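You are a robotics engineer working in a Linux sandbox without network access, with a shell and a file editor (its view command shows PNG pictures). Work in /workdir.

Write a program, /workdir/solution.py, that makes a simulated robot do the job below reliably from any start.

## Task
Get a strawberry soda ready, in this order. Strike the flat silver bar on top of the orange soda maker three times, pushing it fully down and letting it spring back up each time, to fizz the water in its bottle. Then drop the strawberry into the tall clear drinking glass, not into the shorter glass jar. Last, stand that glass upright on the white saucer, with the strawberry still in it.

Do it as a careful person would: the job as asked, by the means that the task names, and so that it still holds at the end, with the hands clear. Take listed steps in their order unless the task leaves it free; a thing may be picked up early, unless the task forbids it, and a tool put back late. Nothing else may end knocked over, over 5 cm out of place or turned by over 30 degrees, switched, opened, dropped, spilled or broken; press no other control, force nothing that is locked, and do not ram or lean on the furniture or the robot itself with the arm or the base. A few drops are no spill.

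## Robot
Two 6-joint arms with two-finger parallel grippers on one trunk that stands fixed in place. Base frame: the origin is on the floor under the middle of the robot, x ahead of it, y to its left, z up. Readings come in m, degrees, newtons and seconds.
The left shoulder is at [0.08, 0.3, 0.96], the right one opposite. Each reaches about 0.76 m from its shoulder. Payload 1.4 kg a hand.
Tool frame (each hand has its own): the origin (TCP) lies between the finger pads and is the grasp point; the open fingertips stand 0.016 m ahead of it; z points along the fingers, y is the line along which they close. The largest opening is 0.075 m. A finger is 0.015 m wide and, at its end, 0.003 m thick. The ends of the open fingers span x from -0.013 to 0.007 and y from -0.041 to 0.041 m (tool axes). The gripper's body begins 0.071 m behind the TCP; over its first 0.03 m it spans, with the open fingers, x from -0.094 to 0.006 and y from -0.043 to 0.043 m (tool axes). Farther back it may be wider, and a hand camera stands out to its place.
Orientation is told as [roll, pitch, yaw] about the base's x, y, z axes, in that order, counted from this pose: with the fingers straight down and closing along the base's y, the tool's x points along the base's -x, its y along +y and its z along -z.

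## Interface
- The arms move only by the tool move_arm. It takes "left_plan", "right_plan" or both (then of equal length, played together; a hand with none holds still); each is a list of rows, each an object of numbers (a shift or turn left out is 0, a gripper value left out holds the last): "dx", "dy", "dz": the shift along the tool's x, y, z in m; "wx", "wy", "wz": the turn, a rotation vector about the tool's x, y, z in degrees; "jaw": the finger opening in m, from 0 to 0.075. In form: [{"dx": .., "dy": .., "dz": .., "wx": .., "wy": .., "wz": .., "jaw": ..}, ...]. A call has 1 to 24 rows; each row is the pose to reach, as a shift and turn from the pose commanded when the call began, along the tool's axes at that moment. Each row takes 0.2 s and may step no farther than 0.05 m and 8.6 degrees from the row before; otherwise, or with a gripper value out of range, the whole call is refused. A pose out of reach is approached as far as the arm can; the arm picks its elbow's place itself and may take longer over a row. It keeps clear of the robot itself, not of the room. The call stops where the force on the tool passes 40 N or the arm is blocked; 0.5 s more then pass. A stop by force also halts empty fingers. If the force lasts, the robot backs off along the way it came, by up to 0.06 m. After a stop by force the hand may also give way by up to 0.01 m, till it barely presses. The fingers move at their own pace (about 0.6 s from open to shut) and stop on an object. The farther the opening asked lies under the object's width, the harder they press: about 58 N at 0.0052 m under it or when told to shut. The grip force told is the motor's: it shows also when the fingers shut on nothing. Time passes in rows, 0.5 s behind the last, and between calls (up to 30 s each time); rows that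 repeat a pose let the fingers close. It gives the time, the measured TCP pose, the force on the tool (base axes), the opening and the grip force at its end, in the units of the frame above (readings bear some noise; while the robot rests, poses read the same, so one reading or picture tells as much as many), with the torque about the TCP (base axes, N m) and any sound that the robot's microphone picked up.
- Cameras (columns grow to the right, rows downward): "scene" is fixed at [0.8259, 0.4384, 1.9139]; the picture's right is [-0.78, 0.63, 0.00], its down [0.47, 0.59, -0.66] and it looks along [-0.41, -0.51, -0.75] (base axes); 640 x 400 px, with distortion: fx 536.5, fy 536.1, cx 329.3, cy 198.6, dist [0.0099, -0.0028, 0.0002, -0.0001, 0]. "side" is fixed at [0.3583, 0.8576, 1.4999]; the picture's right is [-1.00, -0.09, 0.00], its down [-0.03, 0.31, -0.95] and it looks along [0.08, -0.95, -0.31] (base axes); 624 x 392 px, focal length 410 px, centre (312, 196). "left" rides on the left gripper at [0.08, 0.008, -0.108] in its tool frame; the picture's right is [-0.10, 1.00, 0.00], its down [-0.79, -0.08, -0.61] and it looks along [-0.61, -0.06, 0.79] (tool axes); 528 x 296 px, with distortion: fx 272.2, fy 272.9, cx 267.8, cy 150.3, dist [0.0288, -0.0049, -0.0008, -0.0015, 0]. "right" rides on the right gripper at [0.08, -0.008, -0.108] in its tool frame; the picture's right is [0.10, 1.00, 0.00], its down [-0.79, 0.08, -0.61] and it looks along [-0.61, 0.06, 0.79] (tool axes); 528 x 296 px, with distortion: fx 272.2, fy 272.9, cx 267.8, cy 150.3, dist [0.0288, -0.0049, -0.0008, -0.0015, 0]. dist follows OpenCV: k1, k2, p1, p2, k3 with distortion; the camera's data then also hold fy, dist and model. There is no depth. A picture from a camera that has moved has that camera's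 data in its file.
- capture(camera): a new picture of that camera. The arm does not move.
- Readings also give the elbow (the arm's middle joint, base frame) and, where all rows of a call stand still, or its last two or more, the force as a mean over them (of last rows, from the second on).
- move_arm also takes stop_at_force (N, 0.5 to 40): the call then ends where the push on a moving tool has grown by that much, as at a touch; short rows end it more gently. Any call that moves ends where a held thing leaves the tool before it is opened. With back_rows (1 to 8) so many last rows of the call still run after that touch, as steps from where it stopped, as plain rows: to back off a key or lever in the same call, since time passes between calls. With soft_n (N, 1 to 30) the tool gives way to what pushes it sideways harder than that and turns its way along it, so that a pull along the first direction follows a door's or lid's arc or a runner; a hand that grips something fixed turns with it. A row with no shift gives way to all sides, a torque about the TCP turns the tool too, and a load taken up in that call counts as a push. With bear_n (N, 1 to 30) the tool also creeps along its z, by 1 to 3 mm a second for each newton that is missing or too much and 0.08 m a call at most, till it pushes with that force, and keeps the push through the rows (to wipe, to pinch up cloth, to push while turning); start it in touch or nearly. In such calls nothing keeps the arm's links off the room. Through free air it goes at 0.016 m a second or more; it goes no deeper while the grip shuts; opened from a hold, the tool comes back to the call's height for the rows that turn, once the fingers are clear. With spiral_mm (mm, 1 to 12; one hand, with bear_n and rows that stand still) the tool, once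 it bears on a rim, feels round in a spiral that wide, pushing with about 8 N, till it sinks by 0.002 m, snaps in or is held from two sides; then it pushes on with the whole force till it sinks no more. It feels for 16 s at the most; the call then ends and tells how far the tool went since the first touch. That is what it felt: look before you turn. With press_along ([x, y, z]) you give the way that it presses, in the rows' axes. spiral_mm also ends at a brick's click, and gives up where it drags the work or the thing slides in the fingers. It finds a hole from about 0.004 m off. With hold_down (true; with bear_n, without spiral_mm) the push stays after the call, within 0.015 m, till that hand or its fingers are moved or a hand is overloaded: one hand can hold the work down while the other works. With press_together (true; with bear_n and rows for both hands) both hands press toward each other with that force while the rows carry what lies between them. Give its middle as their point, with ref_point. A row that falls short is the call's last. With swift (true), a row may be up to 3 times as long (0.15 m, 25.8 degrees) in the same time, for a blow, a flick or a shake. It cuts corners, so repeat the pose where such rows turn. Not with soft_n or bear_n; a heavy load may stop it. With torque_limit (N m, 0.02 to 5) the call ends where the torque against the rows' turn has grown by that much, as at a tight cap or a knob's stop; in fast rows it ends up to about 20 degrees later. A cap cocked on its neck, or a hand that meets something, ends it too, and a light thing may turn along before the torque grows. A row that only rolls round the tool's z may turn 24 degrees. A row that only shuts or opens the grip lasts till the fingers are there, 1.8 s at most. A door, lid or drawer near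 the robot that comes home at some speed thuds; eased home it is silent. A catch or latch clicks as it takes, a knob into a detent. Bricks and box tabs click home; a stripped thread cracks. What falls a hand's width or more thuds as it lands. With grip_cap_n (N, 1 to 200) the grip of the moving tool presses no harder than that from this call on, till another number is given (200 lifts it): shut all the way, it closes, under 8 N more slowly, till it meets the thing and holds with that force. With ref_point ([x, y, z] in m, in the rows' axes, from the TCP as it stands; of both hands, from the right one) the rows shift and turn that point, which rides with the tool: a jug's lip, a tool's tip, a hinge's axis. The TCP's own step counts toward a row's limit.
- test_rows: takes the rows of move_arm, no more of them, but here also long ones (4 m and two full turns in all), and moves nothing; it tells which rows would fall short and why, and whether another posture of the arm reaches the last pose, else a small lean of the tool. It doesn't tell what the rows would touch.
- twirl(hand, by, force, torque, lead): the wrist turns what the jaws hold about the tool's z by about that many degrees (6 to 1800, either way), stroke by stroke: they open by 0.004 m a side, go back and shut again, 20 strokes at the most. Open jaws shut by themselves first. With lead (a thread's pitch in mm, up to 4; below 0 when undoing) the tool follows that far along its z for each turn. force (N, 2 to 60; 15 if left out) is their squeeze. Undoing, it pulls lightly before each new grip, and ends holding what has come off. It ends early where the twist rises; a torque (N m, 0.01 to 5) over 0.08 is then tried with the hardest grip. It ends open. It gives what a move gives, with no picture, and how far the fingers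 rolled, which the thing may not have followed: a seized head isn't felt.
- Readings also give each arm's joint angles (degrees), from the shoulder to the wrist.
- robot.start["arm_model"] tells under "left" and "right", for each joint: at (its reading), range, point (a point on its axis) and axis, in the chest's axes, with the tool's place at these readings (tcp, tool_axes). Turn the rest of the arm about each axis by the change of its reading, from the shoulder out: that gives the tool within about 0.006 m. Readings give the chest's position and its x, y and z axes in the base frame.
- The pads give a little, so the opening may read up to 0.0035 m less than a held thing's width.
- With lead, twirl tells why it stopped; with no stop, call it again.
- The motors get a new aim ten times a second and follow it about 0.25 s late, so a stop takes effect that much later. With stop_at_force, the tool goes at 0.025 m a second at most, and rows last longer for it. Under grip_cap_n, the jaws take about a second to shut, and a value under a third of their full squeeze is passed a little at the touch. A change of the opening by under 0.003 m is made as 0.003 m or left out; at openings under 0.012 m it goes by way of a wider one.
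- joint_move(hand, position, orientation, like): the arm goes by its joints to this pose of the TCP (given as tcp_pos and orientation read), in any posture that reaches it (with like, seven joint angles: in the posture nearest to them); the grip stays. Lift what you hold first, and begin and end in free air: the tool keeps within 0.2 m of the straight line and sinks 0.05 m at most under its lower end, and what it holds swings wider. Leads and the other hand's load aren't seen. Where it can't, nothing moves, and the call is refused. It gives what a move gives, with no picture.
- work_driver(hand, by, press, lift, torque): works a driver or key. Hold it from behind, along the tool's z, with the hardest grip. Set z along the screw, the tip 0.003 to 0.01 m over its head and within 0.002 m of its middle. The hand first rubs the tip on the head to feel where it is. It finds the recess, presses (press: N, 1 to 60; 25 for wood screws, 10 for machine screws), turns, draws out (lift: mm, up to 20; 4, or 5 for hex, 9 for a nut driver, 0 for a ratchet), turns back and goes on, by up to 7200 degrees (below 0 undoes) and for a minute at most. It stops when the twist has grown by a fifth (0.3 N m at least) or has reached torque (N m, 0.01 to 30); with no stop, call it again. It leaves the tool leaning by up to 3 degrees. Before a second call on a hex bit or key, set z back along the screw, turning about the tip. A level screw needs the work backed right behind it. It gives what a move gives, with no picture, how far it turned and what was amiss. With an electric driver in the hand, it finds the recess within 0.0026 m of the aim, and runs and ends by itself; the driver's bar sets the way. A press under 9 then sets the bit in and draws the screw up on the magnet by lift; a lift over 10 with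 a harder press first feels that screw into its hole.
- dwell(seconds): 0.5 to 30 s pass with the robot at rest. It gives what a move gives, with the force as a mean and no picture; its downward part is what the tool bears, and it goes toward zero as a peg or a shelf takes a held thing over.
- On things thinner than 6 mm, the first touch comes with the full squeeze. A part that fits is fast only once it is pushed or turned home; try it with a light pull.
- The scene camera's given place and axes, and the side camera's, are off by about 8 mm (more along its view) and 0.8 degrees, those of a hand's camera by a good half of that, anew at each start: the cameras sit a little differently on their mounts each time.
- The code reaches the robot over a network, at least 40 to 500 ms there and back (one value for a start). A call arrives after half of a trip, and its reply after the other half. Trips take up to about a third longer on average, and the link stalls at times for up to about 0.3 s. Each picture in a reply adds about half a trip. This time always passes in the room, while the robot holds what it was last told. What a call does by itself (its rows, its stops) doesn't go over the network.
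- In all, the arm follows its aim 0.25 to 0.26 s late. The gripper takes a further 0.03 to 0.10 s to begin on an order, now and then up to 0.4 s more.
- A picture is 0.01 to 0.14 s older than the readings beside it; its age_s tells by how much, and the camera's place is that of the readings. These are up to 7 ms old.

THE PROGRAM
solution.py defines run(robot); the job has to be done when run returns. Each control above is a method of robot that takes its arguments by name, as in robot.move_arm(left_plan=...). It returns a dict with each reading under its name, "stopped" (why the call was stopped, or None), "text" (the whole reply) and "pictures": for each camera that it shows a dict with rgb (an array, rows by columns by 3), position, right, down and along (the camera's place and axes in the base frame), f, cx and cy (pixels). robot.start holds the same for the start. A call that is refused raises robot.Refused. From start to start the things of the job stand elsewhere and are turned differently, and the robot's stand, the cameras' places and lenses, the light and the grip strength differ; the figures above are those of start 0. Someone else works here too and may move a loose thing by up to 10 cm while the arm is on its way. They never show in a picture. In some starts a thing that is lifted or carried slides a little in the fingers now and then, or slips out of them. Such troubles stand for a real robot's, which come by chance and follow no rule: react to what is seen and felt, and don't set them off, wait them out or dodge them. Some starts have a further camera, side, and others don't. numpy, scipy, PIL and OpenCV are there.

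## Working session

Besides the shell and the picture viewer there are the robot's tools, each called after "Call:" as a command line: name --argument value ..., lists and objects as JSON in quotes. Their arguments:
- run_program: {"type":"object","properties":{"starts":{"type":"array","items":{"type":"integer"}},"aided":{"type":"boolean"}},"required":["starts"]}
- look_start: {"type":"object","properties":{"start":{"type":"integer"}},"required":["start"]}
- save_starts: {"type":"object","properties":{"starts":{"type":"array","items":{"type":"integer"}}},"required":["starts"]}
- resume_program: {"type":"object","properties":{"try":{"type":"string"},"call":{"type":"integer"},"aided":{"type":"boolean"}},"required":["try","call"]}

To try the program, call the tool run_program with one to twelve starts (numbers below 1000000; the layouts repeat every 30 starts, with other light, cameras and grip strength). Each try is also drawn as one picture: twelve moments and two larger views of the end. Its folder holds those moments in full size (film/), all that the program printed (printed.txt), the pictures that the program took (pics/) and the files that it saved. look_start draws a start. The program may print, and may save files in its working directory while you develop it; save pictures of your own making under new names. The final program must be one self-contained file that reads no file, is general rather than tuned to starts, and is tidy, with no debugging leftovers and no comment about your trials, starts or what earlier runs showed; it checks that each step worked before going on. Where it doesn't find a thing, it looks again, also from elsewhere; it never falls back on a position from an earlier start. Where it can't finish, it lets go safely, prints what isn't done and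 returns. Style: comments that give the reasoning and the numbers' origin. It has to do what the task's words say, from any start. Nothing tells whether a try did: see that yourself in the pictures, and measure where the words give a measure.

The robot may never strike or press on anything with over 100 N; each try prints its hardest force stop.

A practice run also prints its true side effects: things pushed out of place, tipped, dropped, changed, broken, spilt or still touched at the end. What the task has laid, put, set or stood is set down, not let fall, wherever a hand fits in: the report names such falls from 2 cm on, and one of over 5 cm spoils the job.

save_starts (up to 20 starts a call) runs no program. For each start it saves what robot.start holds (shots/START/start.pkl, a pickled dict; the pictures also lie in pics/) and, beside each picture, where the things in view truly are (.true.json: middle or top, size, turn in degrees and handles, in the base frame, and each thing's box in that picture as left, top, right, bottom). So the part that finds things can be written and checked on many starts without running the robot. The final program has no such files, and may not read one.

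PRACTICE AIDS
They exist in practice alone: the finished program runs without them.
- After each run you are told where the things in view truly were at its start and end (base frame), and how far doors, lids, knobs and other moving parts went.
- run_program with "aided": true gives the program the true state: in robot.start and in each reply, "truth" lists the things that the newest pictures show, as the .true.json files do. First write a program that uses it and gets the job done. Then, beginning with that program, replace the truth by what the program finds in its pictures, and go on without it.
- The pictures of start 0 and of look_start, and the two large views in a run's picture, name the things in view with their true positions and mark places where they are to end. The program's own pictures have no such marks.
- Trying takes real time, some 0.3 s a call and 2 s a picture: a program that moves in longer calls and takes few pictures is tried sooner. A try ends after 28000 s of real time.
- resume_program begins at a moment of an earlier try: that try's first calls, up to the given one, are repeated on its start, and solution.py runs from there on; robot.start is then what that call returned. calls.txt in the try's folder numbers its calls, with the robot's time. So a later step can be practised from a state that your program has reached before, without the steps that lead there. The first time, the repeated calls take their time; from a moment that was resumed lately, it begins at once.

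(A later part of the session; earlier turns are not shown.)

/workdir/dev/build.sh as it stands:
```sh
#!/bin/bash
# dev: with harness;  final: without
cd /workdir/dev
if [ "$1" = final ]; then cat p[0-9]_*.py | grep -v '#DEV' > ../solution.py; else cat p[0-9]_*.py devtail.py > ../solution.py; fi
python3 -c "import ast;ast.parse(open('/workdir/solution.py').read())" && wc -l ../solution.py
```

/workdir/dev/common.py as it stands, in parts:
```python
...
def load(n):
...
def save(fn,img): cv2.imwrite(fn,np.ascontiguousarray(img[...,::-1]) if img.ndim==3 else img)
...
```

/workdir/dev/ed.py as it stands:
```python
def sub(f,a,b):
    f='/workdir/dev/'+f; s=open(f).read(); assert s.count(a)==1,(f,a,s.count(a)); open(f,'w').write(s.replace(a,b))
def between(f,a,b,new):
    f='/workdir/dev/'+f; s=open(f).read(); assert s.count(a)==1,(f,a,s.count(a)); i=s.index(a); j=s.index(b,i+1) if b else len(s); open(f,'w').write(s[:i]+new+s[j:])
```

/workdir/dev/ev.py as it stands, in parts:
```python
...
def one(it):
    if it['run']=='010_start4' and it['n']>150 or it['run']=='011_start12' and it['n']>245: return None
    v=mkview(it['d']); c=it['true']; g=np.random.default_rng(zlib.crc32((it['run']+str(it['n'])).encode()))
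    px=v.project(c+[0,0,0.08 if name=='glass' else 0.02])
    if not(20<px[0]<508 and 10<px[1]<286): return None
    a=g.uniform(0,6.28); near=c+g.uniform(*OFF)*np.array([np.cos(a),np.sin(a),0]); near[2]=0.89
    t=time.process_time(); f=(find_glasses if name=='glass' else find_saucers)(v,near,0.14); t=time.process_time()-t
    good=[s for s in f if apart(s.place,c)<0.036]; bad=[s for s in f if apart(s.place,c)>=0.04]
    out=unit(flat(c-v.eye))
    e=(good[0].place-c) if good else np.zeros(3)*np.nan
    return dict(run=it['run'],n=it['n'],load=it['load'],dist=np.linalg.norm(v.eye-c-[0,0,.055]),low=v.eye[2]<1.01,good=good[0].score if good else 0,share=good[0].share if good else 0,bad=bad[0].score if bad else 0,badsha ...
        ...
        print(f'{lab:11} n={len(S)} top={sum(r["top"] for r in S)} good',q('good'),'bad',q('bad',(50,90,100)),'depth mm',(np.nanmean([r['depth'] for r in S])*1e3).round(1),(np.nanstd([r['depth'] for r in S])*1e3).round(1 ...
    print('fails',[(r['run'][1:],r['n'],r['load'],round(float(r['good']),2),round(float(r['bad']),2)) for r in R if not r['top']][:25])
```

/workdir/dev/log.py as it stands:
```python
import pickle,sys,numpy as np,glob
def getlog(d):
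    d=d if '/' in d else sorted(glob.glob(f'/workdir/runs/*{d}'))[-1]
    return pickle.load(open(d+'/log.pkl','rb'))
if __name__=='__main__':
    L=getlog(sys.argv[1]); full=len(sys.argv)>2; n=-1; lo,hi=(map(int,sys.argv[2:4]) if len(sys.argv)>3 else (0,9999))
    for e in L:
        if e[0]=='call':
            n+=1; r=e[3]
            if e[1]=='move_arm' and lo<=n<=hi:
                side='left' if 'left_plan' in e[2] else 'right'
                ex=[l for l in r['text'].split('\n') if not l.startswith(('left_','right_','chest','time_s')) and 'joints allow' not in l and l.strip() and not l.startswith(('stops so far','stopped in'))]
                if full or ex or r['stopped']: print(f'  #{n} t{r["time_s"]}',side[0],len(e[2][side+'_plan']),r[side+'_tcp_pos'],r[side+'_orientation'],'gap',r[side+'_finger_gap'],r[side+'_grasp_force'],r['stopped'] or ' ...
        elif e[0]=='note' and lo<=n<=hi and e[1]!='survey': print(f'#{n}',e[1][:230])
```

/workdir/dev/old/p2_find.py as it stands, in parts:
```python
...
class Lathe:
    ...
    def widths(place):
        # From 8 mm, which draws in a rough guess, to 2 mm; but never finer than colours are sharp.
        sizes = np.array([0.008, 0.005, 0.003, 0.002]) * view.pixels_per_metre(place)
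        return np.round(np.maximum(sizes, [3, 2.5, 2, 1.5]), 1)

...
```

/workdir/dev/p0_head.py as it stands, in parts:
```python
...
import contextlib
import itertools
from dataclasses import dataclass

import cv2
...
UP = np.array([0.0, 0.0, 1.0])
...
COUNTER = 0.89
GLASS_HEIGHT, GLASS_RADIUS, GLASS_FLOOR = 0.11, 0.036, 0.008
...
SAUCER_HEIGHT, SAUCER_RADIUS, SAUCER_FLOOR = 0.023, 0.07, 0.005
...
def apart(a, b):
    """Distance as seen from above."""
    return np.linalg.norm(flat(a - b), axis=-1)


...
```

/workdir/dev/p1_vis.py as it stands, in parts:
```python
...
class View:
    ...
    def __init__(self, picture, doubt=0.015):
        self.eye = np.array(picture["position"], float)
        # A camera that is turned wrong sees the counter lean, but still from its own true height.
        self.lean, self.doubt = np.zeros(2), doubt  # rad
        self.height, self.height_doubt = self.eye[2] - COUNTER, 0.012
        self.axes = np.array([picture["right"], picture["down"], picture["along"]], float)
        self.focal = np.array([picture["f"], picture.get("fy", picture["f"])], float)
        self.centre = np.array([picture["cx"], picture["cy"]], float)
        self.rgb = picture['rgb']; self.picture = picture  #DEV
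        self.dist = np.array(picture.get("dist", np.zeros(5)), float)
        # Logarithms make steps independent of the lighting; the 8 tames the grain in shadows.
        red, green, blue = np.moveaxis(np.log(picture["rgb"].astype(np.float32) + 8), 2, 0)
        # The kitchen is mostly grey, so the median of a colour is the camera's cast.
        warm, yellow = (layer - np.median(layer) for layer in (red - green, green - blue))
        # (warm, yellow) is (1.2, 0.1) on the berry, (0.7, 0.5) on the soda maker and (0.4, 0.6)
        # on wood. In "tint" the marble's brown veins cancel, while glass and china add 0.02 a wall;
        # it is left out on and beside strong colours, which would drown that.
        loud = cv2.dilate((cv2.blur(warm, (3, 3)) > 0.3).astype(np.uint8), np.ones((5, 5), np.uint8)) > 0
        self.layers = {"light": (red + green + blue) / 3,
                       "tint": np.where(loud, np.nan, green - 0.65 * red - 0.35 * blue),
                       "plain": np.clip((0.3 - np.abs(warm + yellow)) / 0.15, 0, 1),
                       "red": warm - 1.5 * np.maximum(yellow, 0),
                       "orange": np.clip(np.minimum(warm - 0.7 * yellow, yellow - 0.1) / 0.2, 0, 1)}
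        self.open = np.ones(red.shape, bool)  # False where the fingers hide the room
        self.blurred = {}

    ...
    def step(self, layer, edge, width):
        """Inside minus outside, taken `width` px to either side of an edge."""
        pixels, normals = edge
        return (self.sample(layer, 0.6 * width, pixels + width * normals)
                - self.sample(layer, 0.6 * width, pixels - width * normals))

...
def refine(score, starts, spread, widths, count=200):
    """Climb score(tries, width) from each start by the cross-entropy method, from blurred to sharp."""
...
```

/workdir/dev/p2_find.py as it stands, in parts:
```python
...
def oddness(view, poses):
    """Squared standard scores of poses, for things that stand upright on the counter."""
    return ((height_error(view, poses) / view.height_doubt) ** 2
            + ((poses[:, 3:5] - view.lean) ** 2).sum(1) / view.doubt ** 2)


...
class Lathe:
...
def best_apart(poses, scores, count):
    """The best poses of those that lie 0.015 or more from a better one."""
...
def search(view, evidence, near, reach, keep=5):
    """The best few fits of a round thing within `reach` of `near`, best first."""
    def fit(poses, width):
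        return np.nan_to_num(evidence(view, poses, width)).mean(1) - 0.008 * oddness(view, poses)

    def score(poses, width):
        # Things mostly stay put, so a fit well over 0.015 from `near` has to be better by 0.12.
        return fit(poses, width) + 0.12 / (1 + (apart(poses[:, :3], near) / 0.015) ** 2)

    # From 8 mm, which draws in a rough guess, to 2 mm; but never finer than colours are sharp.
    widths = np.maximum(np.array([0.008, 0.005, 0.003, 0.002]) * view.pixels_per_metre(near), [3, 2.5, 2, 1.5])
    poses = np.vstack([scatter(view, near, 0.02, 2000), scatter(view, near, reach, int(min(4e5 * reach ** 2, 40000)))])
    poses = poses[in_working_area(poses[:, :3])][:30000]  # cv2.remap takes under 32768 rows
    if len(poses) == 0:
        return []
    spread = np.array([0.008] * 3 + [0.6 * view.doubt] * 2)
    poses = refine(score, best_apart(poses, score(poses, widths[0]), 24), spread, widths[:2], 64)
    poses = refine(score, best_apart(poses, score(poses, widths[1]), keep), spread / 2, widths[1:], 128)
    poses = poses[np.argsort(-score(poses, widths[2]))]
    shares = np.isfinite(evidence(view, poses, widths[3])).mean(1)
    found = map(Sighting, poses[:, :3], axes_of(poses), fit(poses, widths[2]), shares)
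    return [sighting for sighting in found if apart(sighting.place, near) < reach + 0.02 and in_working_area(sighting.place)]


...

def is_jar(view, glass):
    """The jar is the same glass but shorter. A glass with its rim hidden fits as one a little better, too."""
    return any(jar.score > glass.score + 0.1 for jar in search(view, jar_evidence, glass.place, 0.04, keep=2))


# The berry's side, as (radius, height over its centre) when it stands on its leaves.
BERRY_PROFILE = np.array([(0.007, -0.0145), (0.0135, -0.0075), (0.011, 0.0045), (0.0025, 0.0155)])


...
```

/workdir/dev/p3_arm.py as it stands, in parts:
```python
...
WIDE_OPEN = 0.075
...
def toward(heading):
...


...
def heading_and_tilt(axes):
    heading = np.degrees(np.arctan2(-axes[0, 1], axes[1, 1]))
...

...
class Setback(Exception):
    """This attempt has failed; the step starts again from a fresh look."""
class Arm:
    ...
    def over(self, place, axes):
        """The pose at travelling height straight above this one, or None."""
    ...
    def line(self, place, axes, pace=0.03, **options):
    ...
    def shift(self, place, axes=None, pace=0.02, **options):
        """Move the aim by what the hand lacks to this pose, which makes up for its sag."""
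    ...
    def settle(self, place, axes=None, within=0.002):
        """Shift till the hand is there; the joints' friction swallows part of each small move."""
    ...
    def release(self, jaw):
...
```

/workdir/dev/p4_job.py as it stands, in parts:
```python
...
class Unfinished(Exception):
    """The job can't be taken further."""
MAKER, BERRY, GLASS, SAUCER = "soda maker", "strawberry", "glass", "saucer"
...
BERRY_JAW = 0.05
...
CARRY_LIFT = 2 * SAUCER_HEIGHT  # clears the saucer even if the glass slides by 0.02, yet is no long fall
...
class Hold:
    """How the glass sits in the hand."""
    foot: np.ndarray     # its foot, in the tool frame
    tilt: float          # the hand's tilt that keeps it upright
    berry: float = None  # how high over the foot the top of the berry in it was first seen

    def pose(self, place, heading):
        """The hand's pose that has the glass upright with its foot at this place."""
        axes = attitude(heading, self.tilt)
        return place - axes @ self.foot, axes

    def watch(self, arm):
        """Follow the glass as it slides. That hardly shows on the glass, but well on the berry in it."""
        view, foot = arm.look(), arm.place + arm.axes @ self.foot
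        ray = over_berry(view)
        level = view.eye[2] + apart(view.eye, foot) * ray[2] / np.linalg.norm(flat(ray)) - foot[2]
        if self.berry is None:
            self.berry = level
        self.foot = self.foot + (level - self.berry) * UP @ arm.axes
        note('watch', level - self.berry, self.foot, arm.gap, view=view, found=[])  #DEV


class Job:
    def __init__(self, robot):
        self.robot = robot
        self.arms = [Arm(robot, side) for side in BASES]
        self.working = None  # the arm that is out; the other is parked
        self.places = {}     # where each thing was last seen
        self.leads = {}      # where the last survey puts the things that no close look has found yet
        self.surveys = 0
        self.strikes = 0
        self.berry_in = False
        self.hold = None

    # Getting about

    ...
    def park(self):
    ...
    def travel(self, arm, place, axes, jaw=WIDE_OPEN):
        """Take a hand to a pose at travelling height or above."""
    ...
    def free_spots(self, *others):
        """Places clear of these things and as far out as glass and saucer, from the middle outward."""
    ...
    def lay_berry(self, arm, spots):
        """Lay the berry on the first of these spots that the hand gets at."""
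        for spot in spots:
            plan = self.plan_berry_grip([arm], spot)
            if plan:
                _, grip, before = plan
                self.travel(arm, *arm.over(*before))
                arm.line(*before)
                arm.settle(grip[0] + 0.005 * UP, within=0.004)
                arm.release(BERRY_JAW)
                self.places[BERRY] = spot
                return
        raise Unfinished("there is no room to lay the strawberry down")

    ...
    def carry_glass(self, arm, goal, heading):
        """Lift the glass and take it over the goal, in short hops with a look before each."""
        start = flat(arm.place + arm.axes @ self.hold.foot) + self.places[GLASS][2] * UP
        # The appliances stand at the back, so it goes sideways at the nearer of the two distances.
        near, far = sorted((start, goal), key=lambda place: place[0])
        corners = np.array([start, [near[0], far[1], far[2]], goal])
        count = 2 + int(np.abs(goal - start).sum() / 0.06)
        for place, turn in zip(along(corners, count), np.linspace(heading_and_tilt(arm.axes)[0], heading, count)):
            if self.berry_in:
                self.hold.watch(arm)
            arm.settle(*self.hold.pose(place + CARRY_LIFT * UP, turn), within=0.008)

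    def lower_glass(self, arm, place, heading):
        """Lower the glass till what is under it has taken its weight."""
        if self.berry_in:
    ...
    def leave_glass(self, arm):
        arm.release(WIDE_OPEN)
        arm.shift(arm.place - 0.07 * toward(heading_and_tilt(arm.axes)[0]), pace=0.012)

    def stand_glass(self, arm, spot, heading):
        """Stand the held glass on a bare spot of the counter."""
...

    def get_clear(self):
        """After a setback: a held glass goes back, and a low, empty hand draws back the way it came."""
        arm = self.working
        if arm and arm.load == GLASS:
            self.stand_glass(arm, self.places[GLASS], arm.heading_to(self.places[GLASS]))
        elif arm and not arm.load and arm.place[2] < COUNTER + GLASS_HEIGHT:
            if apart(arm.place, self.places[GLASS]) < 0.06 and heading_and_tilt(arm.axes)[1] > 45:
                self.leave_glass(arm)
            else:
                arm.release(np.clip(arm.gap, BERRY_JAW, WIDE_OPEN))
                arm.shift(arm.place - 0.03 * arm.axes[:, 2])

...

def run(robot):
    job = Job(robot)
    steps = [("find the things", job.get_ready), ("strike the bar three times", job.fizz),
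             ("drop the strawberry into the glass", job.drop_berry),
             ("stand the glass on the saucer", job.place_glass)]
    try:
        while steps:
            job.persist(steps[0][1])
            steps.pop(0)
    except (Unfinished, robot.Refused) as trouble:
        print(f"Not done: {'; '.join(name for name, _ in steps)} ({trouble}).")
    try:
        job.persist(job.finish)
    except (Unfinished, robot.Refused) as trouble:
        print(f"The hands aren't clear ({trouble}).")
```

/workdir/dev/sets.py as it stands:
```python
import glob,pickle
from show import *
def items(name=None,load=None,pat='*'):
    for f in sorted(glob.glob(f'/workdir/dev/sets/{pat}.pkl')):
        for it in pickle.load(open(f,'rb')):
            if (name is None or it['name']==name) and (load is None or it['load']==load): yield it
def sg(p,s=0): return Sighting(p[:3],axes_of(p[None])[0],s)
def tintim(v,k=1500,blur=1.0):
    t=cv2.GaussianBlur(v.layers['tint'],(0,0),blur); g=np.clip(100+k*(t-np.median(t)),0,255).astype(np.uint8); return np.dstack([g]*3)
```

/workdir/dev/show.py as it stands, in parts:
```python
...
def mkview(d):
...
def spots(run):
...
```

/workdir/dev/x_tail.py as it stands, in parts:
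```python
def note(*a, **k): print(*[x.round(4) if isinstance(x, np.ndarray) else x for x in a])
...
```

View /workdir/dev/o.png

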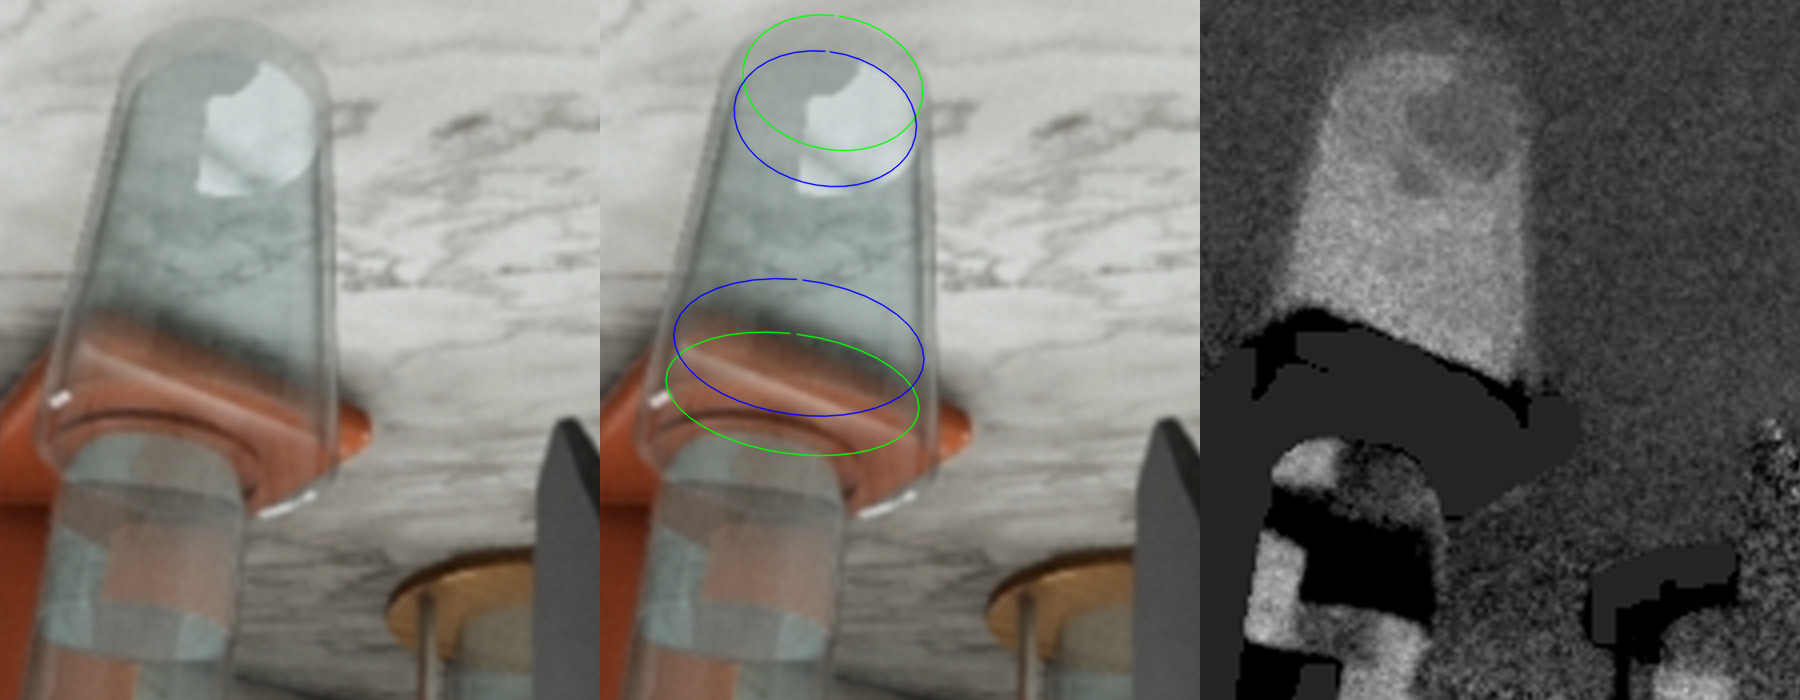

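```bash
cd /workdir/dev && export OMP_NUM_THREADS=1 OPENBLAS_NUM_THREADS=1; cp p1_vis.py old/p1_vis_c6.py; cp p2_find.py old/p2_find_c6.py; python3 - <<'E'
from ed import *
sub('ev.py',"or it['run']=='011_start12' and it['n']>245:","or it['run']=='011_start12' and it['n']>245 or it['run']=='014_start28' and it['n']>190:")
sub('ev.py',"    print('fails'","    print('worst depth',[(r['run'][1:],r['n'],int(r['depth']*1e3)) for r in sorted([r for r in R if r['good']],key=lambda r:-abs(r['depth']))[:12]])\n    print('worst score',[(r['run'][1:],r['n'],round(float(r['good']/max(r['share'],.5)),2)) for r in sorted([r for r in R if r['good']],key=lambda r:r['good']/max(r['share'],.5))[:8]])\n    print('fails'")
E
time python3 ev.py glass
cat > t46.py <<'E'
from show import *
ims=[]
for run,want in (('014_start15',36),('014_start28',170),('014_start28',154)):
  for n,name,d,found,T in spots(run):
    if n!=want: continue
    v=mkview(d); r,g,b=np.moveaxis(np.log(v.rgb.astype(np.float32)+8),2,0)
    def G(x,lo,hi): return cv2.resize((np.dstack([np.clip((x-lo)/(hi-lo),0,1)]*3)*255).astype(np.uint8),None,fx=2,fy=2,interpolation=cv2.INTER_CUBIC)[:,340:740]
    ims.append(np.hstack([cv2.resize(v.rgb,None,fx=2,fy=2)[:,340:740],G(r-g,0,1.1),G((r+g+b)/3,3.5,5.5),G(r,3.5,5.5)])); break
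save('o.png',np.vstack(ims[:2]))
E
python3 t46.py
```

```text
high empty  n=217 top=216 good [0.   0.49 0.65] bad [0.22 0.32 0.4 ] depth mm 1.3 6.0 max 35.0 t [0.61]
low empty   n=97 top=97 good [0.25 0.49 0.63] bad [0.36 0.48 0.53] depth mm 1.2 4.3 max 15.0 t [0.61]
berry far   n=35 top=35 good [0.33 0.5  0.56] bad [0.19 0.27 0.32] depth mm 7.8 5.3 max 21.0 t [0.63]
berry near  n=53 top=52 good [0.04 0.27 0.43] bad [0.22 0.28 0.33] depth mm 2.3 4.9 max 18.0 t [0.66]
worst depth [('12_start26', 134, 35), ('12_start15', 66, 26), ('12_start26', 138, 24), ('14_start15', 36, 23), ('12_start15', 36, 21), ('14_start28', 89, 20), ('11_start12', 223, 19), ('14_start28', 159, 19), ('12_start19', 91, 19), ('14_start28', 175, 18), ('12_start25', 146, 18), ('10_start6', 79, 17)]
worst score [('12_start19', 93, 0.09), ('08_start4', 61, 0.22), ('12_start26', 138, 0.22), ('08_start4', 90, 0.26), ('12_start26', 134, 0.26), ('14_start28', 186, 0.31), ('14_start28', 170, 0.38), ('11_start11', 209, 0.39)]
fails [('12_start19', 93, 'berry', 0.04, 0.28), ('12_start26', 136, '', 0.0, 0.26)]
real	2m10.248s
user	4m8.589s
sys	0m7.638s
```

View /workdir/dev/o.png

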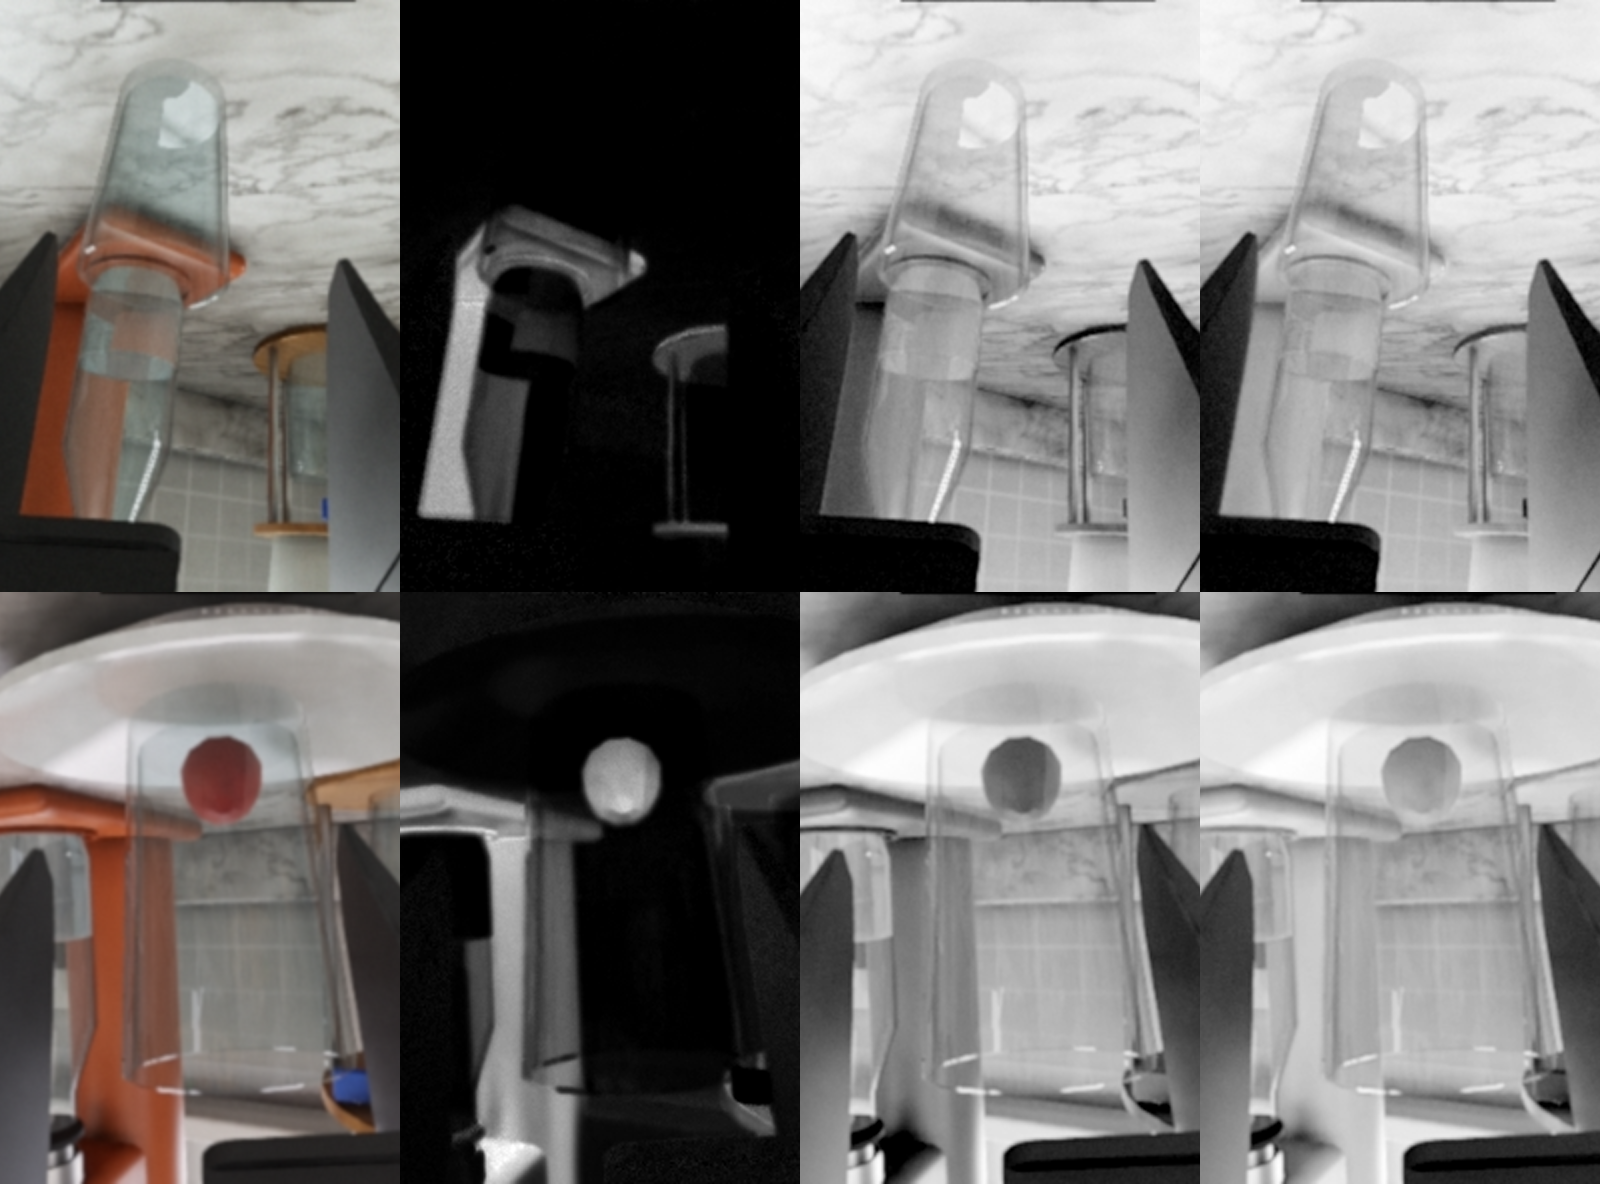

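```bash
cd /workdir/dev && export OMP_NUM_THREADS=1 OPENBLAS_NUM_THREADS=1; python3 - <<'E'
from ed import *
sub('p1_vis.py','"light": (red + green + blue) / 3,','"light": eval(os.environ.get("LIGHT", "(red + green + blue) / 3")),')
sub('p0_head.py','import itertools\n','import itertools\nimport os  #DEV\n')
E
for L in "red" "(red+green+blue)/3+np.maximum(warm-0.15,0)"; do echo "== $L"; LIGHT="$L" python3 ev.py glass; LIGHT="$L" python3 t45.py; done
```

```text
== red
high empty  n=217 top=216 good [0.   0.52 0.65] bad [0.2  0.32 0.38] depth mm 1.6 5.5 max 23.0 t [0.66]
low empty   n=97 top=97 good [0.39 0.51 0.62] bad [0.32 0.46 0.55] depth mm 2.7 4.2 max 14.0 t [0.67]
berry far   n=34 top=34 good [0.34 0.5  0.56] bad [0.19 0.24 0.27] depth mm 9.5 5.3 max 22.0 t [0.66]
berry near  n=54 top=53 good [0.   0.28 0.44] bad [0.2  0.27 0.33] depth mm 2.6 4.8 max 16.0 t [0.69]
worst depth [('12_start15', 36, 22), ('14_start28', 89, 21), ('14_start28', 159, 21), ('10_start7', 72, 20), ('14_start28', 175, 20), ('12_start25', 146, 20), ('11_start12', 223, 20), ('14_start28', 167, 20), ('11_start18', 82, 18), ('14_start28', 183, 18), ('12_start26', 134, -18), ('14_start24', 75, 17)]
worst score [('08_start4', 61, 0.23), ('08_start4', 90, 0.26), ('12_start26', 138, 0.28), ('12_start26', 134, 0.31), ('11_start11', 189, 0.35), ('11_start12', 84, 0.37), ('10_start7', 76, 0.38), ('10_start4', 94, 0.39)]
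fails [('12_start19', 93, 'berry', 0.0, 0.27), ('12_start26', 136, '', 0.0, 0.28)]
36 [ 0.51  -0.042  0.86 ] 0.4584825447469417 0.8518518518518519 [ 0.512 -0.043  0.871] 0.5832870087078197 0.9166666666666666
62 [ 0.508 -0.047  0.882] 0.48759433454452833 0.8055555555555556 [ 0.511 -0.045  0.874] 0.5846738232727634 0.9074074074074074
== (red+green+blue)/3+np.maximum(warm-0.15,0)
high empty  n=217 top=215 good [0.   0.52 0.66] bad [0.21 0.32 0.41] depth mm 0.7 5.0 max 23.0 t [0.61]
low empty   n=97 top=97 good [0.37 0.51 0.64] bad [0.35 0.5  0.55] depth mm 1.7 3.7 max 12.0 t [0.62]
berry far   n=37 top=37 good [0.32 0.51 0.56] bad [0.19 0.23 0.28] depth mm 8.0 5.0 max 20.0 t [0.62]
berry near  n=51 top=50 good [0.   0.28 0.42] bad [0.21 0.27 0.34] depth mm 2.3 3.8 max 14.0 t [0.64]
worst depth [('14_start15', 36, 23), ('12_start26', 134, -20), ('14_start28', 89, 20), ('12_start25', 146, 19), ('11_start12', 223, 19), ('14_start28', 175, 19), ('14_start28', 159, 18), ('10_start7', 72, 18), ('14_start28', 183, 18), ('11_start18', 82, 17), ('14_start28', 167, 17), ('14_start24', 75, 16)]
worst score [('08_start4', 61, 0.22), ('12_start26', 138, 0.26), ('08_start4', 90, 0.26), ('10_start7', 76, 0.29), ('12_start26', 134, 0.31), ('12_start27', 82, 0.42), ('08_start4', 92, 0.43), ('11_start12', 84, 0.43)]
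fails [('12_start19', 93, 'berry', 0.0, 0.27), ('12_start26', 136, '', 0.0, 0.27), ('12_start26', 138, '', 0.26, 0.33)]
36 [ 0.51  -0.042  0.858] 0.4531674674540346 0.8518518518518519 [ 0.512 -0.043  0.872] 0.5757589339874095 0.9166666666666666
62 [ 0.508 -0.048  0.882] 0.5109116772358856 0.8055555555555556 [ 0.511 -0.045  0.874] 0.5884423757923765 0.9166666666666666
```

```bash
cd /workdir/dev && export OMP_NUM_THREADS=1 OPENBLAS_NUM_THREADS=1; python3 - <<'E'
from ed import *
sub('p1_vis.py','"light": eval(os.environ.get("LIGHT", "(red + green + blue) / 3")),','"light": (red + green + blue) / 3 + np.maximum(warm - 0.15, 0),')
sub('p2_find.py','''    def fit(poses, width):
        return np.nan_to_num(evidence(view, poses, width)).mean(1) - 0.008 * oddness(view, poses)

    def score(poses, width):
        # Things mostly stay put, so a fit well over 0.015 from `near` has to be better by 0.12.
        return fit(poses, width) + 0.12 / (1 + (apart(poses[:, :3], near) / 0.015) ** 2)
''','''    def fit(poses, width, hidden=0.0):
        return np.nan_to_num(evidence(view, poses, width), nan=hidden).mean(1) - 0.008 * oddness(view, poses)

    def score(poses, width, hidden=0.0):
        # Things mostly stay put, so a fit well over 0.015 from `near` has to be better by 0.12.
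        return fit(poses, width, hidden) + 0.12 / (1 + (apart(poses[:, :3], near) / 0.015) ** 2)

    def fair(poses, width):
        return score(poses, width, float(os.environ.get('NEU', 0)))
''')
sub('p2_find.py','''    poses = refine(score, best_apart(poses, score(poses, widths[1]), keep), spread / 2, widths[1:], 128)
    poses = poses[np.argsort(-score(poses, widths[2]))]
''','''    poses = refine(fair, best_apart(poses, score(poses, widths[1]), keep), spread / 2, widths[1:], 128)
    poses = poses[np.argsort(-fair(poses, widths[2]))]
''')
E
for L in 0.2 0.35; do echo "== $L"; NEU="$L" python3 ev.py glass; NEU="$L" python3 t45.py; done
```

```text
== 0.2
high empty  n=217 top=215 good [0.   0.52 0.66] bad [0.21 0.32 0.41] depth mm 0.6 5.1 max 22.0 t [0.69]
low empty   n=97 top=97 good [0.37 0.52 0.63] bad [0.34 0.5  0.55] depth mm 1.8 3.8 max 12.0 t [0.71]
berry far   n=32 top=32 good [0.32 0.5  0.58] bad [0.17 0.23 0.27] depth mm 7.2 4.4 max 18.0 t [0.67]
berry near  n=56 top=55 good [0.   0.28 0.44] bad [0.19 0.27 0.34] depth mm 1.9 3.9 max 15.0 t [0.69]
worst depth [('14_start15', 36, 22), ('12_start26', 134, -21), ('12_start15', 36, 20), ('12_start25', 146, 19), ('11_start12', 223, 19), ('14_start28', 175, 19), ('10_start7', 72, 18), ('14_start28', 159, 18), ('14_start28', 167, 17), ('14_start28', 183, 16), ('12_start27', 68, -16), ('14_start24', 75, 15)]
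worst score [('08_start4', 61, 0.21), ('08_start4', 90, 0.26), ('12_start26', 138, 0.26), ('12_start26', 134, 0.31), ('10_start7', 76, 0.31), ('12_start27', 82, 0.42), ('08_start4', 92, 0.43), ('12_start19', 91, 0.44)]
fails [('12_start19', 93, 'berry', 0.0, 0.27), ('12_start26', 136, '', 0.0, 0.27), ('12_start26', 138, '', 0.26, 0.33)]
36 [ 0.51  -0.042  0.859] 0.46141971912961416 0.8518518518518519 [ 0.512 -0.043  0.872] 0.5765251821991489 0.9166666666666666
62 [ 0.507 -0.048  0.882] 0.5115801485872234 0.8055555555555556 [ 0.511 -0.045  0.875] 0.5907715168779841 0.9074074074074074
== 0.35
high empty  n=217 top=216 good [0.   0.52 0.65] bad [0.21 0.32 0.41] depth mm 0.5 5.0 max 21.0 t [0.71]
low empty   n=97 top=97 good [0.37 0.52 0.64] bad [0.32 0.49 0.55] depth mm 1.8 3.7 max 12.0 t [0.71]
berry far   n=30 top=30 good [0.32 0.49 0.6 ] bad [0.15 0.22 0.27] depth mm 6.6 4.2 max 16.0 t [0.71]
berry near  n=58 top=57 good [0.   0.28 0.45] bad [0.17 0.26 0.31] depth mm 1.5 3.5 max 14.0 t [0.72]
worst depth [('12_start26', 134, -21), ('12_start25', 146, 20), ('14_start28', 175, 19), ('11_start12', 223, 19), ('11_start9', 154, 18), ('14_start28', 159, 18), ('14_start28', 167, 17), ('12_start15', 36, 17), ('12_start26', 138, -17), ('12_start27', 68, -16), ('14_start24', 75, 16), ('14_start28', 183, 16)]
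worst score [('08_start4', 61, 0.21), ('08_start4', 90, 0.26), ('12_start26', 138, 0.26), ('10_start7', 76, 0.3), ('12_start26', 134, 0.31), ('12_start27', 82, 0.42), ('08_start4', 92, 0.43), ('11_start12', 84, 0.43)]
fails [('12_start19', 93, 'berry', 0.0, 0.27), ('12_start26', 136, '', 0.0, 0.27)]
36 [ 0.51  -0.042  0.86 ] 0.46175151233320083 0.8518518518518519 [ 0.511 -0.043  0.873] 0.5807910694949686 0.9074074074074074
62 [ 0.508 -0.048  0.882] 0.5114728067961689 0.8055555555555556 [ 0.511 -0.045  0.874] 0.5914171860563946 0.9074074074074074
```

```bash
cd /workdir/dev && export OMP_NUM_THREADS=1 OPENBLAS_NUM_THREADS=1; python3 - <<'E'
from ed import *
sub('p2_find.py','''    def fair(poses, width):
        return score(poses, width, float(os.environ.get('NEU', 0)))
''','''    def fair(poses, width):
        # Hidden signs count half of what true ones do, else the fit would shrink from what hides it.
        return score(poses, width, hidden=0.3)
''')
sub('p0_head.py','import os  #DEV\n','')
E
grep -n "environ" p*.py; cat t22.py; cat evs.py
```

```text
# glass-vs-jar scores at the true glass and the true jar, in survey views and close looks
from sets import *
from multiprocessing import Pool
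def one(run):
    out=[]; L=getlog(run); T={}
    for e in L:
        if e[0]=='call':
            for t in e[3].get('truth',[]): T.setdefault(t['name'],t)
    k=0
    for n,name,d,found,Tn in spots(run):
        if name not in("survey","glass"): continue
        if name=='glass':
            k+=1
            if k>3: continue
        v=mkview(d)
        for thing,h in (('water glass',.055),('yogurt jar',.0425)):
            t=Tn.get(thing) or T.get(thing)
            if not t or (name=='glass' and thing!='water glass'): continue
            c=np.array(t['centre'])-[0,0,h]
            px=v.project(c+[0,0,.05])
            if not(0<px[0]<v.open.shape[1] and 0<px[1]<v.open.shape[0]) or (c-v.eye)@v.axes[2]<0.05: continue
            g=find_glasses(v,c,0.04)
            if not g: continue
            j=search(v,jar_evidence,g[0].place,0.04,keep=2)
            out.append((os.path.basename(run),n,name,thing,d['doubt'],np.linalg.norm(c-v.eye),g[0].score,g[0].share,max([x.score for x in j]+[0]),j[0].share if j else 0,apart(g[0].place,c)))
    return out
if __name__=='__main__':
    runs=sorted(glob.glob('/workdir/runs/01[012]_*'))
    with Pool(2) as p: R=[x for o in p.map(one,runs) for x in o]
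    pickle.dump(R,open('t22.pkl','wb'))
import sys
from sets import *
name=sys.argv[1]
R={(r['run'],r['n']):r for r in pickle.load(open('ev.pkl','rb')) if not r['top'] or (len(sys.argv)>2 and eval(sys.argv[2]))}
ims=[]
for it in items(name):
    r=R.get((it['run'],it['n']))
    if r:
        v=mkview(it['d']); f=r['found']
        im=draw(v,name,f); c=v.project(it['true']); cv2.circle(im,tuple(np.round(c).astype(int).tolist()),3,(255,0,255),-1)
        ims.append(label(im,f"{it['run'][1:]} {it['n']} {f[0]['score']:.2f} {((f[0]['place']-it['true'])*1e3).round()}" if f else it['run']))
save('o.png',grid(ims[:12],3)); print(len(ims))
```

```bash
cd /workdir/dev && export OMP_NUM_THREADS=1 OPENBLAS_NUM_THREADS=1; sed -i "s#01\[012\]_\*#01[0124]_*#" t22.py; time python3 t22.py; python3 - <<'E'
import pickle,numpy as np
R=pickle.load(open('/workdir/dev/t22.pkl','rb'))
for thing in('water glass','yogurt jar'):
  for lab,sel in (('fixed',lambda r:r[2]=='survey' and r[4]<0.03),('hand survey',lambda r:r[2]=='survey' and r[4]>0.03),('close',lambda r:r[2]=='glass')):
    S=[r for r in R if r[3]==thing and sel(r) and r[6]>0.37]
    if not S: continue
    d=np.array([r[6]-r[8] for r in S]); print(thing,lab,len(S),'g-j',np.percentile(d,(0,5,25,50,75,95,100)).round(2),'share',np.percentile([r[7] for r in S],(0,25,50)).round(2))
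    if thing=='water glass': print('    ',[(r[0][1:],r[1],round(r[6]-r[8],2),round(r[7],2),round(r[5],2)) for r in S if r[6]-r[8]<-0.02])
    else: print('    ',[(r[0][1:],round(r[6],2),round(r[6]-r[8],2),round(r[7],2),round(r[5],2)) for r in S if r[6]-r[8]>-0.12])
E
```

```text
water glass fixed 141 g-j [-0.06 -0.03  0.01  0.04  0.07  0.09  0.12] share [0.83 1.   1.  ]
     [('11_start11', 26, np.float64(-0.02), np.float64(1.0), np.float64(1.12)), ('11_start15', 26, np.float64(-0.04), np.float64(1.0), np.float64(1.12)), ('11_start19', 26, np.float64(-0.03), np.float64(1.0), np.float64(1.12)), ('12_start15', 26, np.float64(-0.04), np.float64(1.0), np.float64(1.12)), ('12_start15', 64, np.float64(-0.02), np.float64(1.0), np.float64(1.12)), ('12_start19', 26, np.float64(-0.03), np.float64(1.0), np.float64(1.12)), ('12_start19', 113, np.float64(-0.03), np.float64(1.0), np.float64(1.12)), ('12_start19', 113, np.float64(-0.03), np.float64(1.0), np.float64(1.12)), ('12_start19', 137, np.float64(-0.03), np.float64(1.0), np.float64(1.12)), ('12_start19', 137, np.float64(-0.04), np.float64(1.0), np.float64(1.12)), ('12_start20', 24, np.float64(-0.03), np.float64(1.0), np.float64(1.43)), ('12_start25', 26, np.float64(-0.06), np.float64(1.0), np.float64(1.18)), ('14_start15', 26, np.float64(-0.04), np.float64(1.0), np.float64(1.12)), ('14_start19', 26, np.float64(-0.03), np.float64(1.0), np.float64(1.12)), ('14_start25', 26, np.float64(-0.06), np.float64(1.0), np.float64(1.18))]
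water glass hand survey 130 g-j [-0.08 -0.05 -0.01  0.04  0.06  0.09  0.14] share [0.54 0.83 0.94]
     [('11_start10', 26, np.float64(-0.02), np.float64(1.0), np.float64(0.48)), ('11_start11', 26, np.float64(-0.03), np.float64(0.82), np.float64(0.46)), ('11_start12', 26, np.float64(-0.07), np.float64(0.56), np.float64(0.49)), ('11_start12', 110, np.float64(-0.03), np.float64(0.78), np.float64(0.53)), ('11_start14', 24, np.float64(-0.04), np.float64(0.6), np.float64(0.36)), ('11_start15', 26, np.float64(-0.04), np.float64(0.68), np.float64(0.48)), ('11_start18', 26, np.float64(-0.04), np.float64(0.79), np.float64(0.51)), ('11_start19', 26, np.float64(-0.04), np.float64(0.7), np.float64(0.53)), ('12_start15', 26, np.float64(-0.03), np.float64(0.7), np.float64(0.48)), ('12_start19', 26, np.float64(-0.05), np.float64(0.72), np.float64(0.53)), ('12_start19', 137, np.float64(-0.04), np.float64(0.71), np.float64(0.53)), ('12_start22', 26, np.float64(-0.06), np.float64(0.84), np.float64(0.38)), ('12_start24', 60, np.float64(-0.03), np.float64(0.56), np.float64(0.49)), ('12_start25', 26, np.float64(-0.06), np.float64(0.86), np.float64(0.55)), ('12_start25', 26, np.float64(-0.03), np.float64(0.93), np.float64(0.54)), ('14_start15', 26, np.float64(-0.04), np.float64(0.68), np.float64(0.48)), ('14_start15', 26, np.float64(-0.03), np.float64(0.62), np.float64(0.48)), ('14_start15', 60, np.float64(-0.03), np.float64(0.79), np.float64(0.48)), ('14_start19', 26, np.float64(-0.05), np.float64(0.73), np.float64(0.53)), ('14_start22', 26, np.float64(-0.04), np.float64(0.86), np.float64(0.38)), ('14_start25', 26, np.float64(-0.08), np.float64(0.88), np.float64(0.55)), ('14_start28', 26, np.float64(-0.05), np.float64(0.85), np.float64(0.37))]
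water glass close 79 g-j [-0.12 -0.08  0.02  0.05  0.07  0.09  0.11] share [0.66 0.9  0.99]
     [('10_start6', 79, np.float64(-0.06), np.float64(0.67), np.float64(0.32)), ('10_start7', 72, np.float64(-0.08), np.float64(0.66), np.float64(0.3)), ('11_start15', 36, np.float64(-0.09), np.float64(0.81), np.float64(0.32)), ('11_start18', 82, np.float64(-0.06), np.float64(0.69), np.float64(0.31)), ('11_start9', 91, np.float64(-0.06), np.float64(0.69), np.float64(0.3)), ('12_start15', 36, np.float64(-0.09), np.float64(0.81), np.float64(0.32)), ('12_start20', 78, np.float64(-0.06), np.float64(0.74), np.float64(0.32)), ('14_start15', 36, np.float64(-0.12), np.float64(0.8), np.float64(0.32)), ('14_start19', 80, np.float64(-0.08), np.float64(0.7), np.float64(0.32))]
yogurt jar fixed 93 g-j [-0.28 -0.25 -0.21 -0.18 -0.14 -0.11 -0.07] share [0.69 1.   1.  ]
     [('10_start5', np.float64(0.39), np.float64(-0.07), np.float64(1.0), np.float64(2.14)), ('11_start18', np.float64(0.38), np.float64(-0.11), np.float64(0.81), np.float64(1.59)), ('11_start18', np.float64(0.38), np.float64(-0.11), np.float64(0.84), np.float64(1.59)), ('12_start22', np.float64(0.41), np.float64(-0.11), np.float64(1.0), np.float64(1.4)), ('12_start22', np.float64(0.42), np.float64(-0.11), np.float64(1.0), np.float64(1.4)), ('12_start27', np.float64(0.45), np.float64(-0.11), np.float64(1.0), np.float64(1.49)), ('14_start22', np.float64(0.41), np.float64(-0.11), np.float64(1.0), np.float64(1.4)), ('14_start22', np.float64(0.42), np.float64(-0.11), np.float64(1.0), np.float64(1.4))]
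yogurt jar hand survey 17 g-j [-0.21 -0.21 -0.18 -0.15 -0.13 -0.08  0.01] share [0.61 0.67 0.81]
     [('10_start5', np.float64(0.54), np.float64(-0.1), np.float64(0.72), np.float64(0.47)), ('12_start26', np.float64(0.43), np.float64(-0.1), np.float64(1.0), np.float64(0.51)), ('14_start15', np.float64(0.51), np.float64(-0.11), np.float64(0.81), np.float64(0.5)), ('14_start15', np.float64(0.38), np.float64(0.01), np.float64(1.0), np.float64(0.94))]
real	4m28.291s
user	8m48.492s
sys	0m1.143s
```

```bash
cd /workdir/dev && export OMP_NUM_THREADS=1 OPENBLAS_NUM_THREADS=1; python3 - <<'E'
from ed import *
between('p2_find.py','def is_jar(view, glass):','\n\n# The berry\'s side','''def is_jar(view, glass):
    """The jar is the same glass but shorter. The more of a glass is hidden, the better it fits as one, too."""
    margin = 0.09 + 0.3 * (1 - glass.share)
    return any(jar.score > glass.score + margin for jar in search(view, jar_evidence, glass.place, 0.04, keep=2))
''')
sub('p1_vis.py','''        # on wood. In "tint" the marble's brown veins cancel, while glass and china add 0.02 a wall;
        # it is left out on and beside strong colours, which would drown that.
''','''        # on wood. In "tint" the marble's brown veins cancel, while glass and china add 0.02 a wall;
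        # it is left out on and beside strong colours, which would drown that. Glass dims grey but
        # only dulls orange, so warmth counts as "light", and either shows as a step down.
''')
# slides
sub('p4_job.py','''    berry: float = None  # how high over the foot the top of the berry in it was first seen
''','''    berry: float = None  # how high over the foot the top of the berry in it was first seen
    slid: float = 0.0
''')
sub('p4_job.py','''        note('watch', level - self.berry, self.foot, arm.gap, view=view, found=[])  #DEV
''','''        note('watch', level - self.berry, self.foot, arm.gap, view=view, found=[])  #DEV
        self.slid += self.berry - level
        # Held near its rim, the glass hangs askew by up to 12 degrees; so it is put down and gripped anew.
        if self.slid > 0.01:
            self.slid = 0.0
            raise Setback("the glass has slid in the fingers")
''')
sub('p4_job.py','''        self.hold = None

''','''        self.at_glass = False  # whether the working hand's fingers are at or round the glass
        self.hold = None

''')
sub('p4_job.py','''        self.travel(arm, *arm.over(*before))
        arm.line(before[0] + 0.005 * UP, before[1])
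''','''        self.travel(arm, *arm.over(*before))
        arm.line(before[0] + 0.005 * UP, before[1])
        self.at_glass = True
''')
sub('p4_job.py','''            arm.settle(*self.hold.pose(place + CARRY_LIFT * UP, turn), within=0.008)
''','''            arm.settle(*self.hold.pose(place + CARRY_LIFT * UP, turn), within=0.008)
            if self.berry_in and apart(place, self.places[SAUCER]) > SAUCER_RADIUS + GLASS_RADIUS + 0.02:
                self.places[GLASS] = place  # the latest spot where it can be put down
''')
sub('p4_job.py','''        arm.shift(arm.place - 0.07 * toward(heading_and_tilt(arm.axes)[0]), pace=0.012)
''','''        self.at_glass = False
        arm.shift(arm.place - 0.07 * toward(heading_and_tilt(arm.axes)[0]), pace=0.012)
''')
between('p4_job.py','    def get_clear(self):','def run(robot):','''    def put_glass_back(self):
        """A glass that a setback has left in the hand goes down where that is safe."""
        arm = self.working
        if arm and arm.load == GLASS:
            self.stand_glass(arm, self.places[GLASS], heading_and_tilt(arm.axes)[0])

    def draw_back(self):
        """A low, empty hand opens and draws back the way it came."""
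        arm = self.working
        if arm is None or arm.load:
            return
        if self.at_glass:
            self.leave_glass(arm)
        elif arm.place[2] < COUNTER + GLASS_HEIGHT:
            arm.release(np.clip(arm.gap, BERRY_JAW, WIDE_OPEN))
            arm.shift(arm.place - 0.03 * arm.axes[:, 2])

    def persist(self, step):
        """Repeat a step till it sees that it is done."""
        trouble = "it doesn't look done"
        for _ in range(12):
            try:
                self.put_glass_back()
                if step():
                    return
            except Setback as setback:
                trouble = setback
                note('SETBACK', setback)  #DEV
                with contextlib.suppress(Setback):
                    self.draw_back()
        raise Unfinished(trouble)

    def finish(self):
        """Put down the berry if it is still held, and take the hands away."""
        for arm in self.arms:
            if arm.load == BERRY:
                self.lay_berry(arm, [self.places[BERRY], *self.free_spots(GLASS, SAUCER)])
        if self.working:
            self.park()
        return True


''')
E
./build.sh; python3 log.py 014_start29 66 114 | grep -v "^  #" | cut -c1-200; grep -h "watch" <(for s in 19 22 24 25 26 29; do python3 log.py 014_start$s; done) | awk '{print $3}' | sort -g | sed -n '1,3p;$p'
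```

```text
1288 ../solution.py
#69 glass [[[0.5440, -0.0490, 0.8880], 0.7700, 0.9600], [[0.5460, -0.0490, 0.8870], 0.7600, 0.9600]] true [0.539, -0.035, 0.945]
#73 strawberry [[[0.5490, 0.1470, 0.8930], 0.7900, 1.0000]] true [0.544, 0.153, 0.905]
#73 berry plan left [-17.3873, 20.0000] -17.3873
#76 strawberry [[[0.5240, 0.2210, 0.8880], 0.7900, 0.5000]] true [0.516, 0.222, 0.905]
#76 SETBACK the strawberry isn't where it was
#83 glass [[[0.5440, -0.0490, 0.8890], 0.7800, 0.9500], [[0.5420, -0.0500, 0.8780], 0.6200, 1.0000]] true [0.539, -0.035, 0.945]
#87 strawberry [[[0.5210, 0.2180, 0.8930], 0.7900, 1.0000]] true [0.516, 0.222, 0.905]
#87 berry plan left [-10.0981, 20.0000] -10.0981
#90 strawberry [[[0.5180, 0.2200, 0.8930], 0.7700, 1.0000]] true [0.516, 0.222, 0.905]
#93 strawberry [[[0.5190, 0.2200, 0.8920], 0.7700, 1.0000]] true [0.516, 0.222, 0.905]
#98 strawberry gap 0.0243
#102 glass [[[0.5450, -0.0440, 0.8980], 0.4100, 0.6800], [[0.5470, -0.0460, 0.8820], 0.3900, 0.7500]] true [0.539, -0.035, 0.945]
#106 glass [[[0.5410, -0.0420, 0.9030], 0.1500, 0.4700], [[0.6120, -0.1350, 0.8860], 0.2100, 0.7600]] true [0.539, -0.035, 0.945]
#106 SETBACK the glass isn't where it was
#108 glass [[[0.5490, -0.0440, 0.8940], 0.4400, 0.7000], [[0.5490, -0.0440, 0.8940], 0.4400, 0.7000]] true [0.539, -0.035, 0.945]
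#112 glass [[[0.5480, -0.0410, 0.8990], 0.1800, 0.4400], [[0.6150, -0.1330, 0.8840], 0.2100, 0.7700]] true [0.539, -0.035, 0.945]
#112 SETBACK the glass isn't where it was
#114 glass [[[0.5470, -0.0450, 0.8950], 0.4200, 0.7000], [[0.5490, -0.0460, 0.8780], 0.3800, 0.8100]] true [0.539, -0.035, 0.945]
-0.0024
-0.0015
-0.0010
0.0018
```

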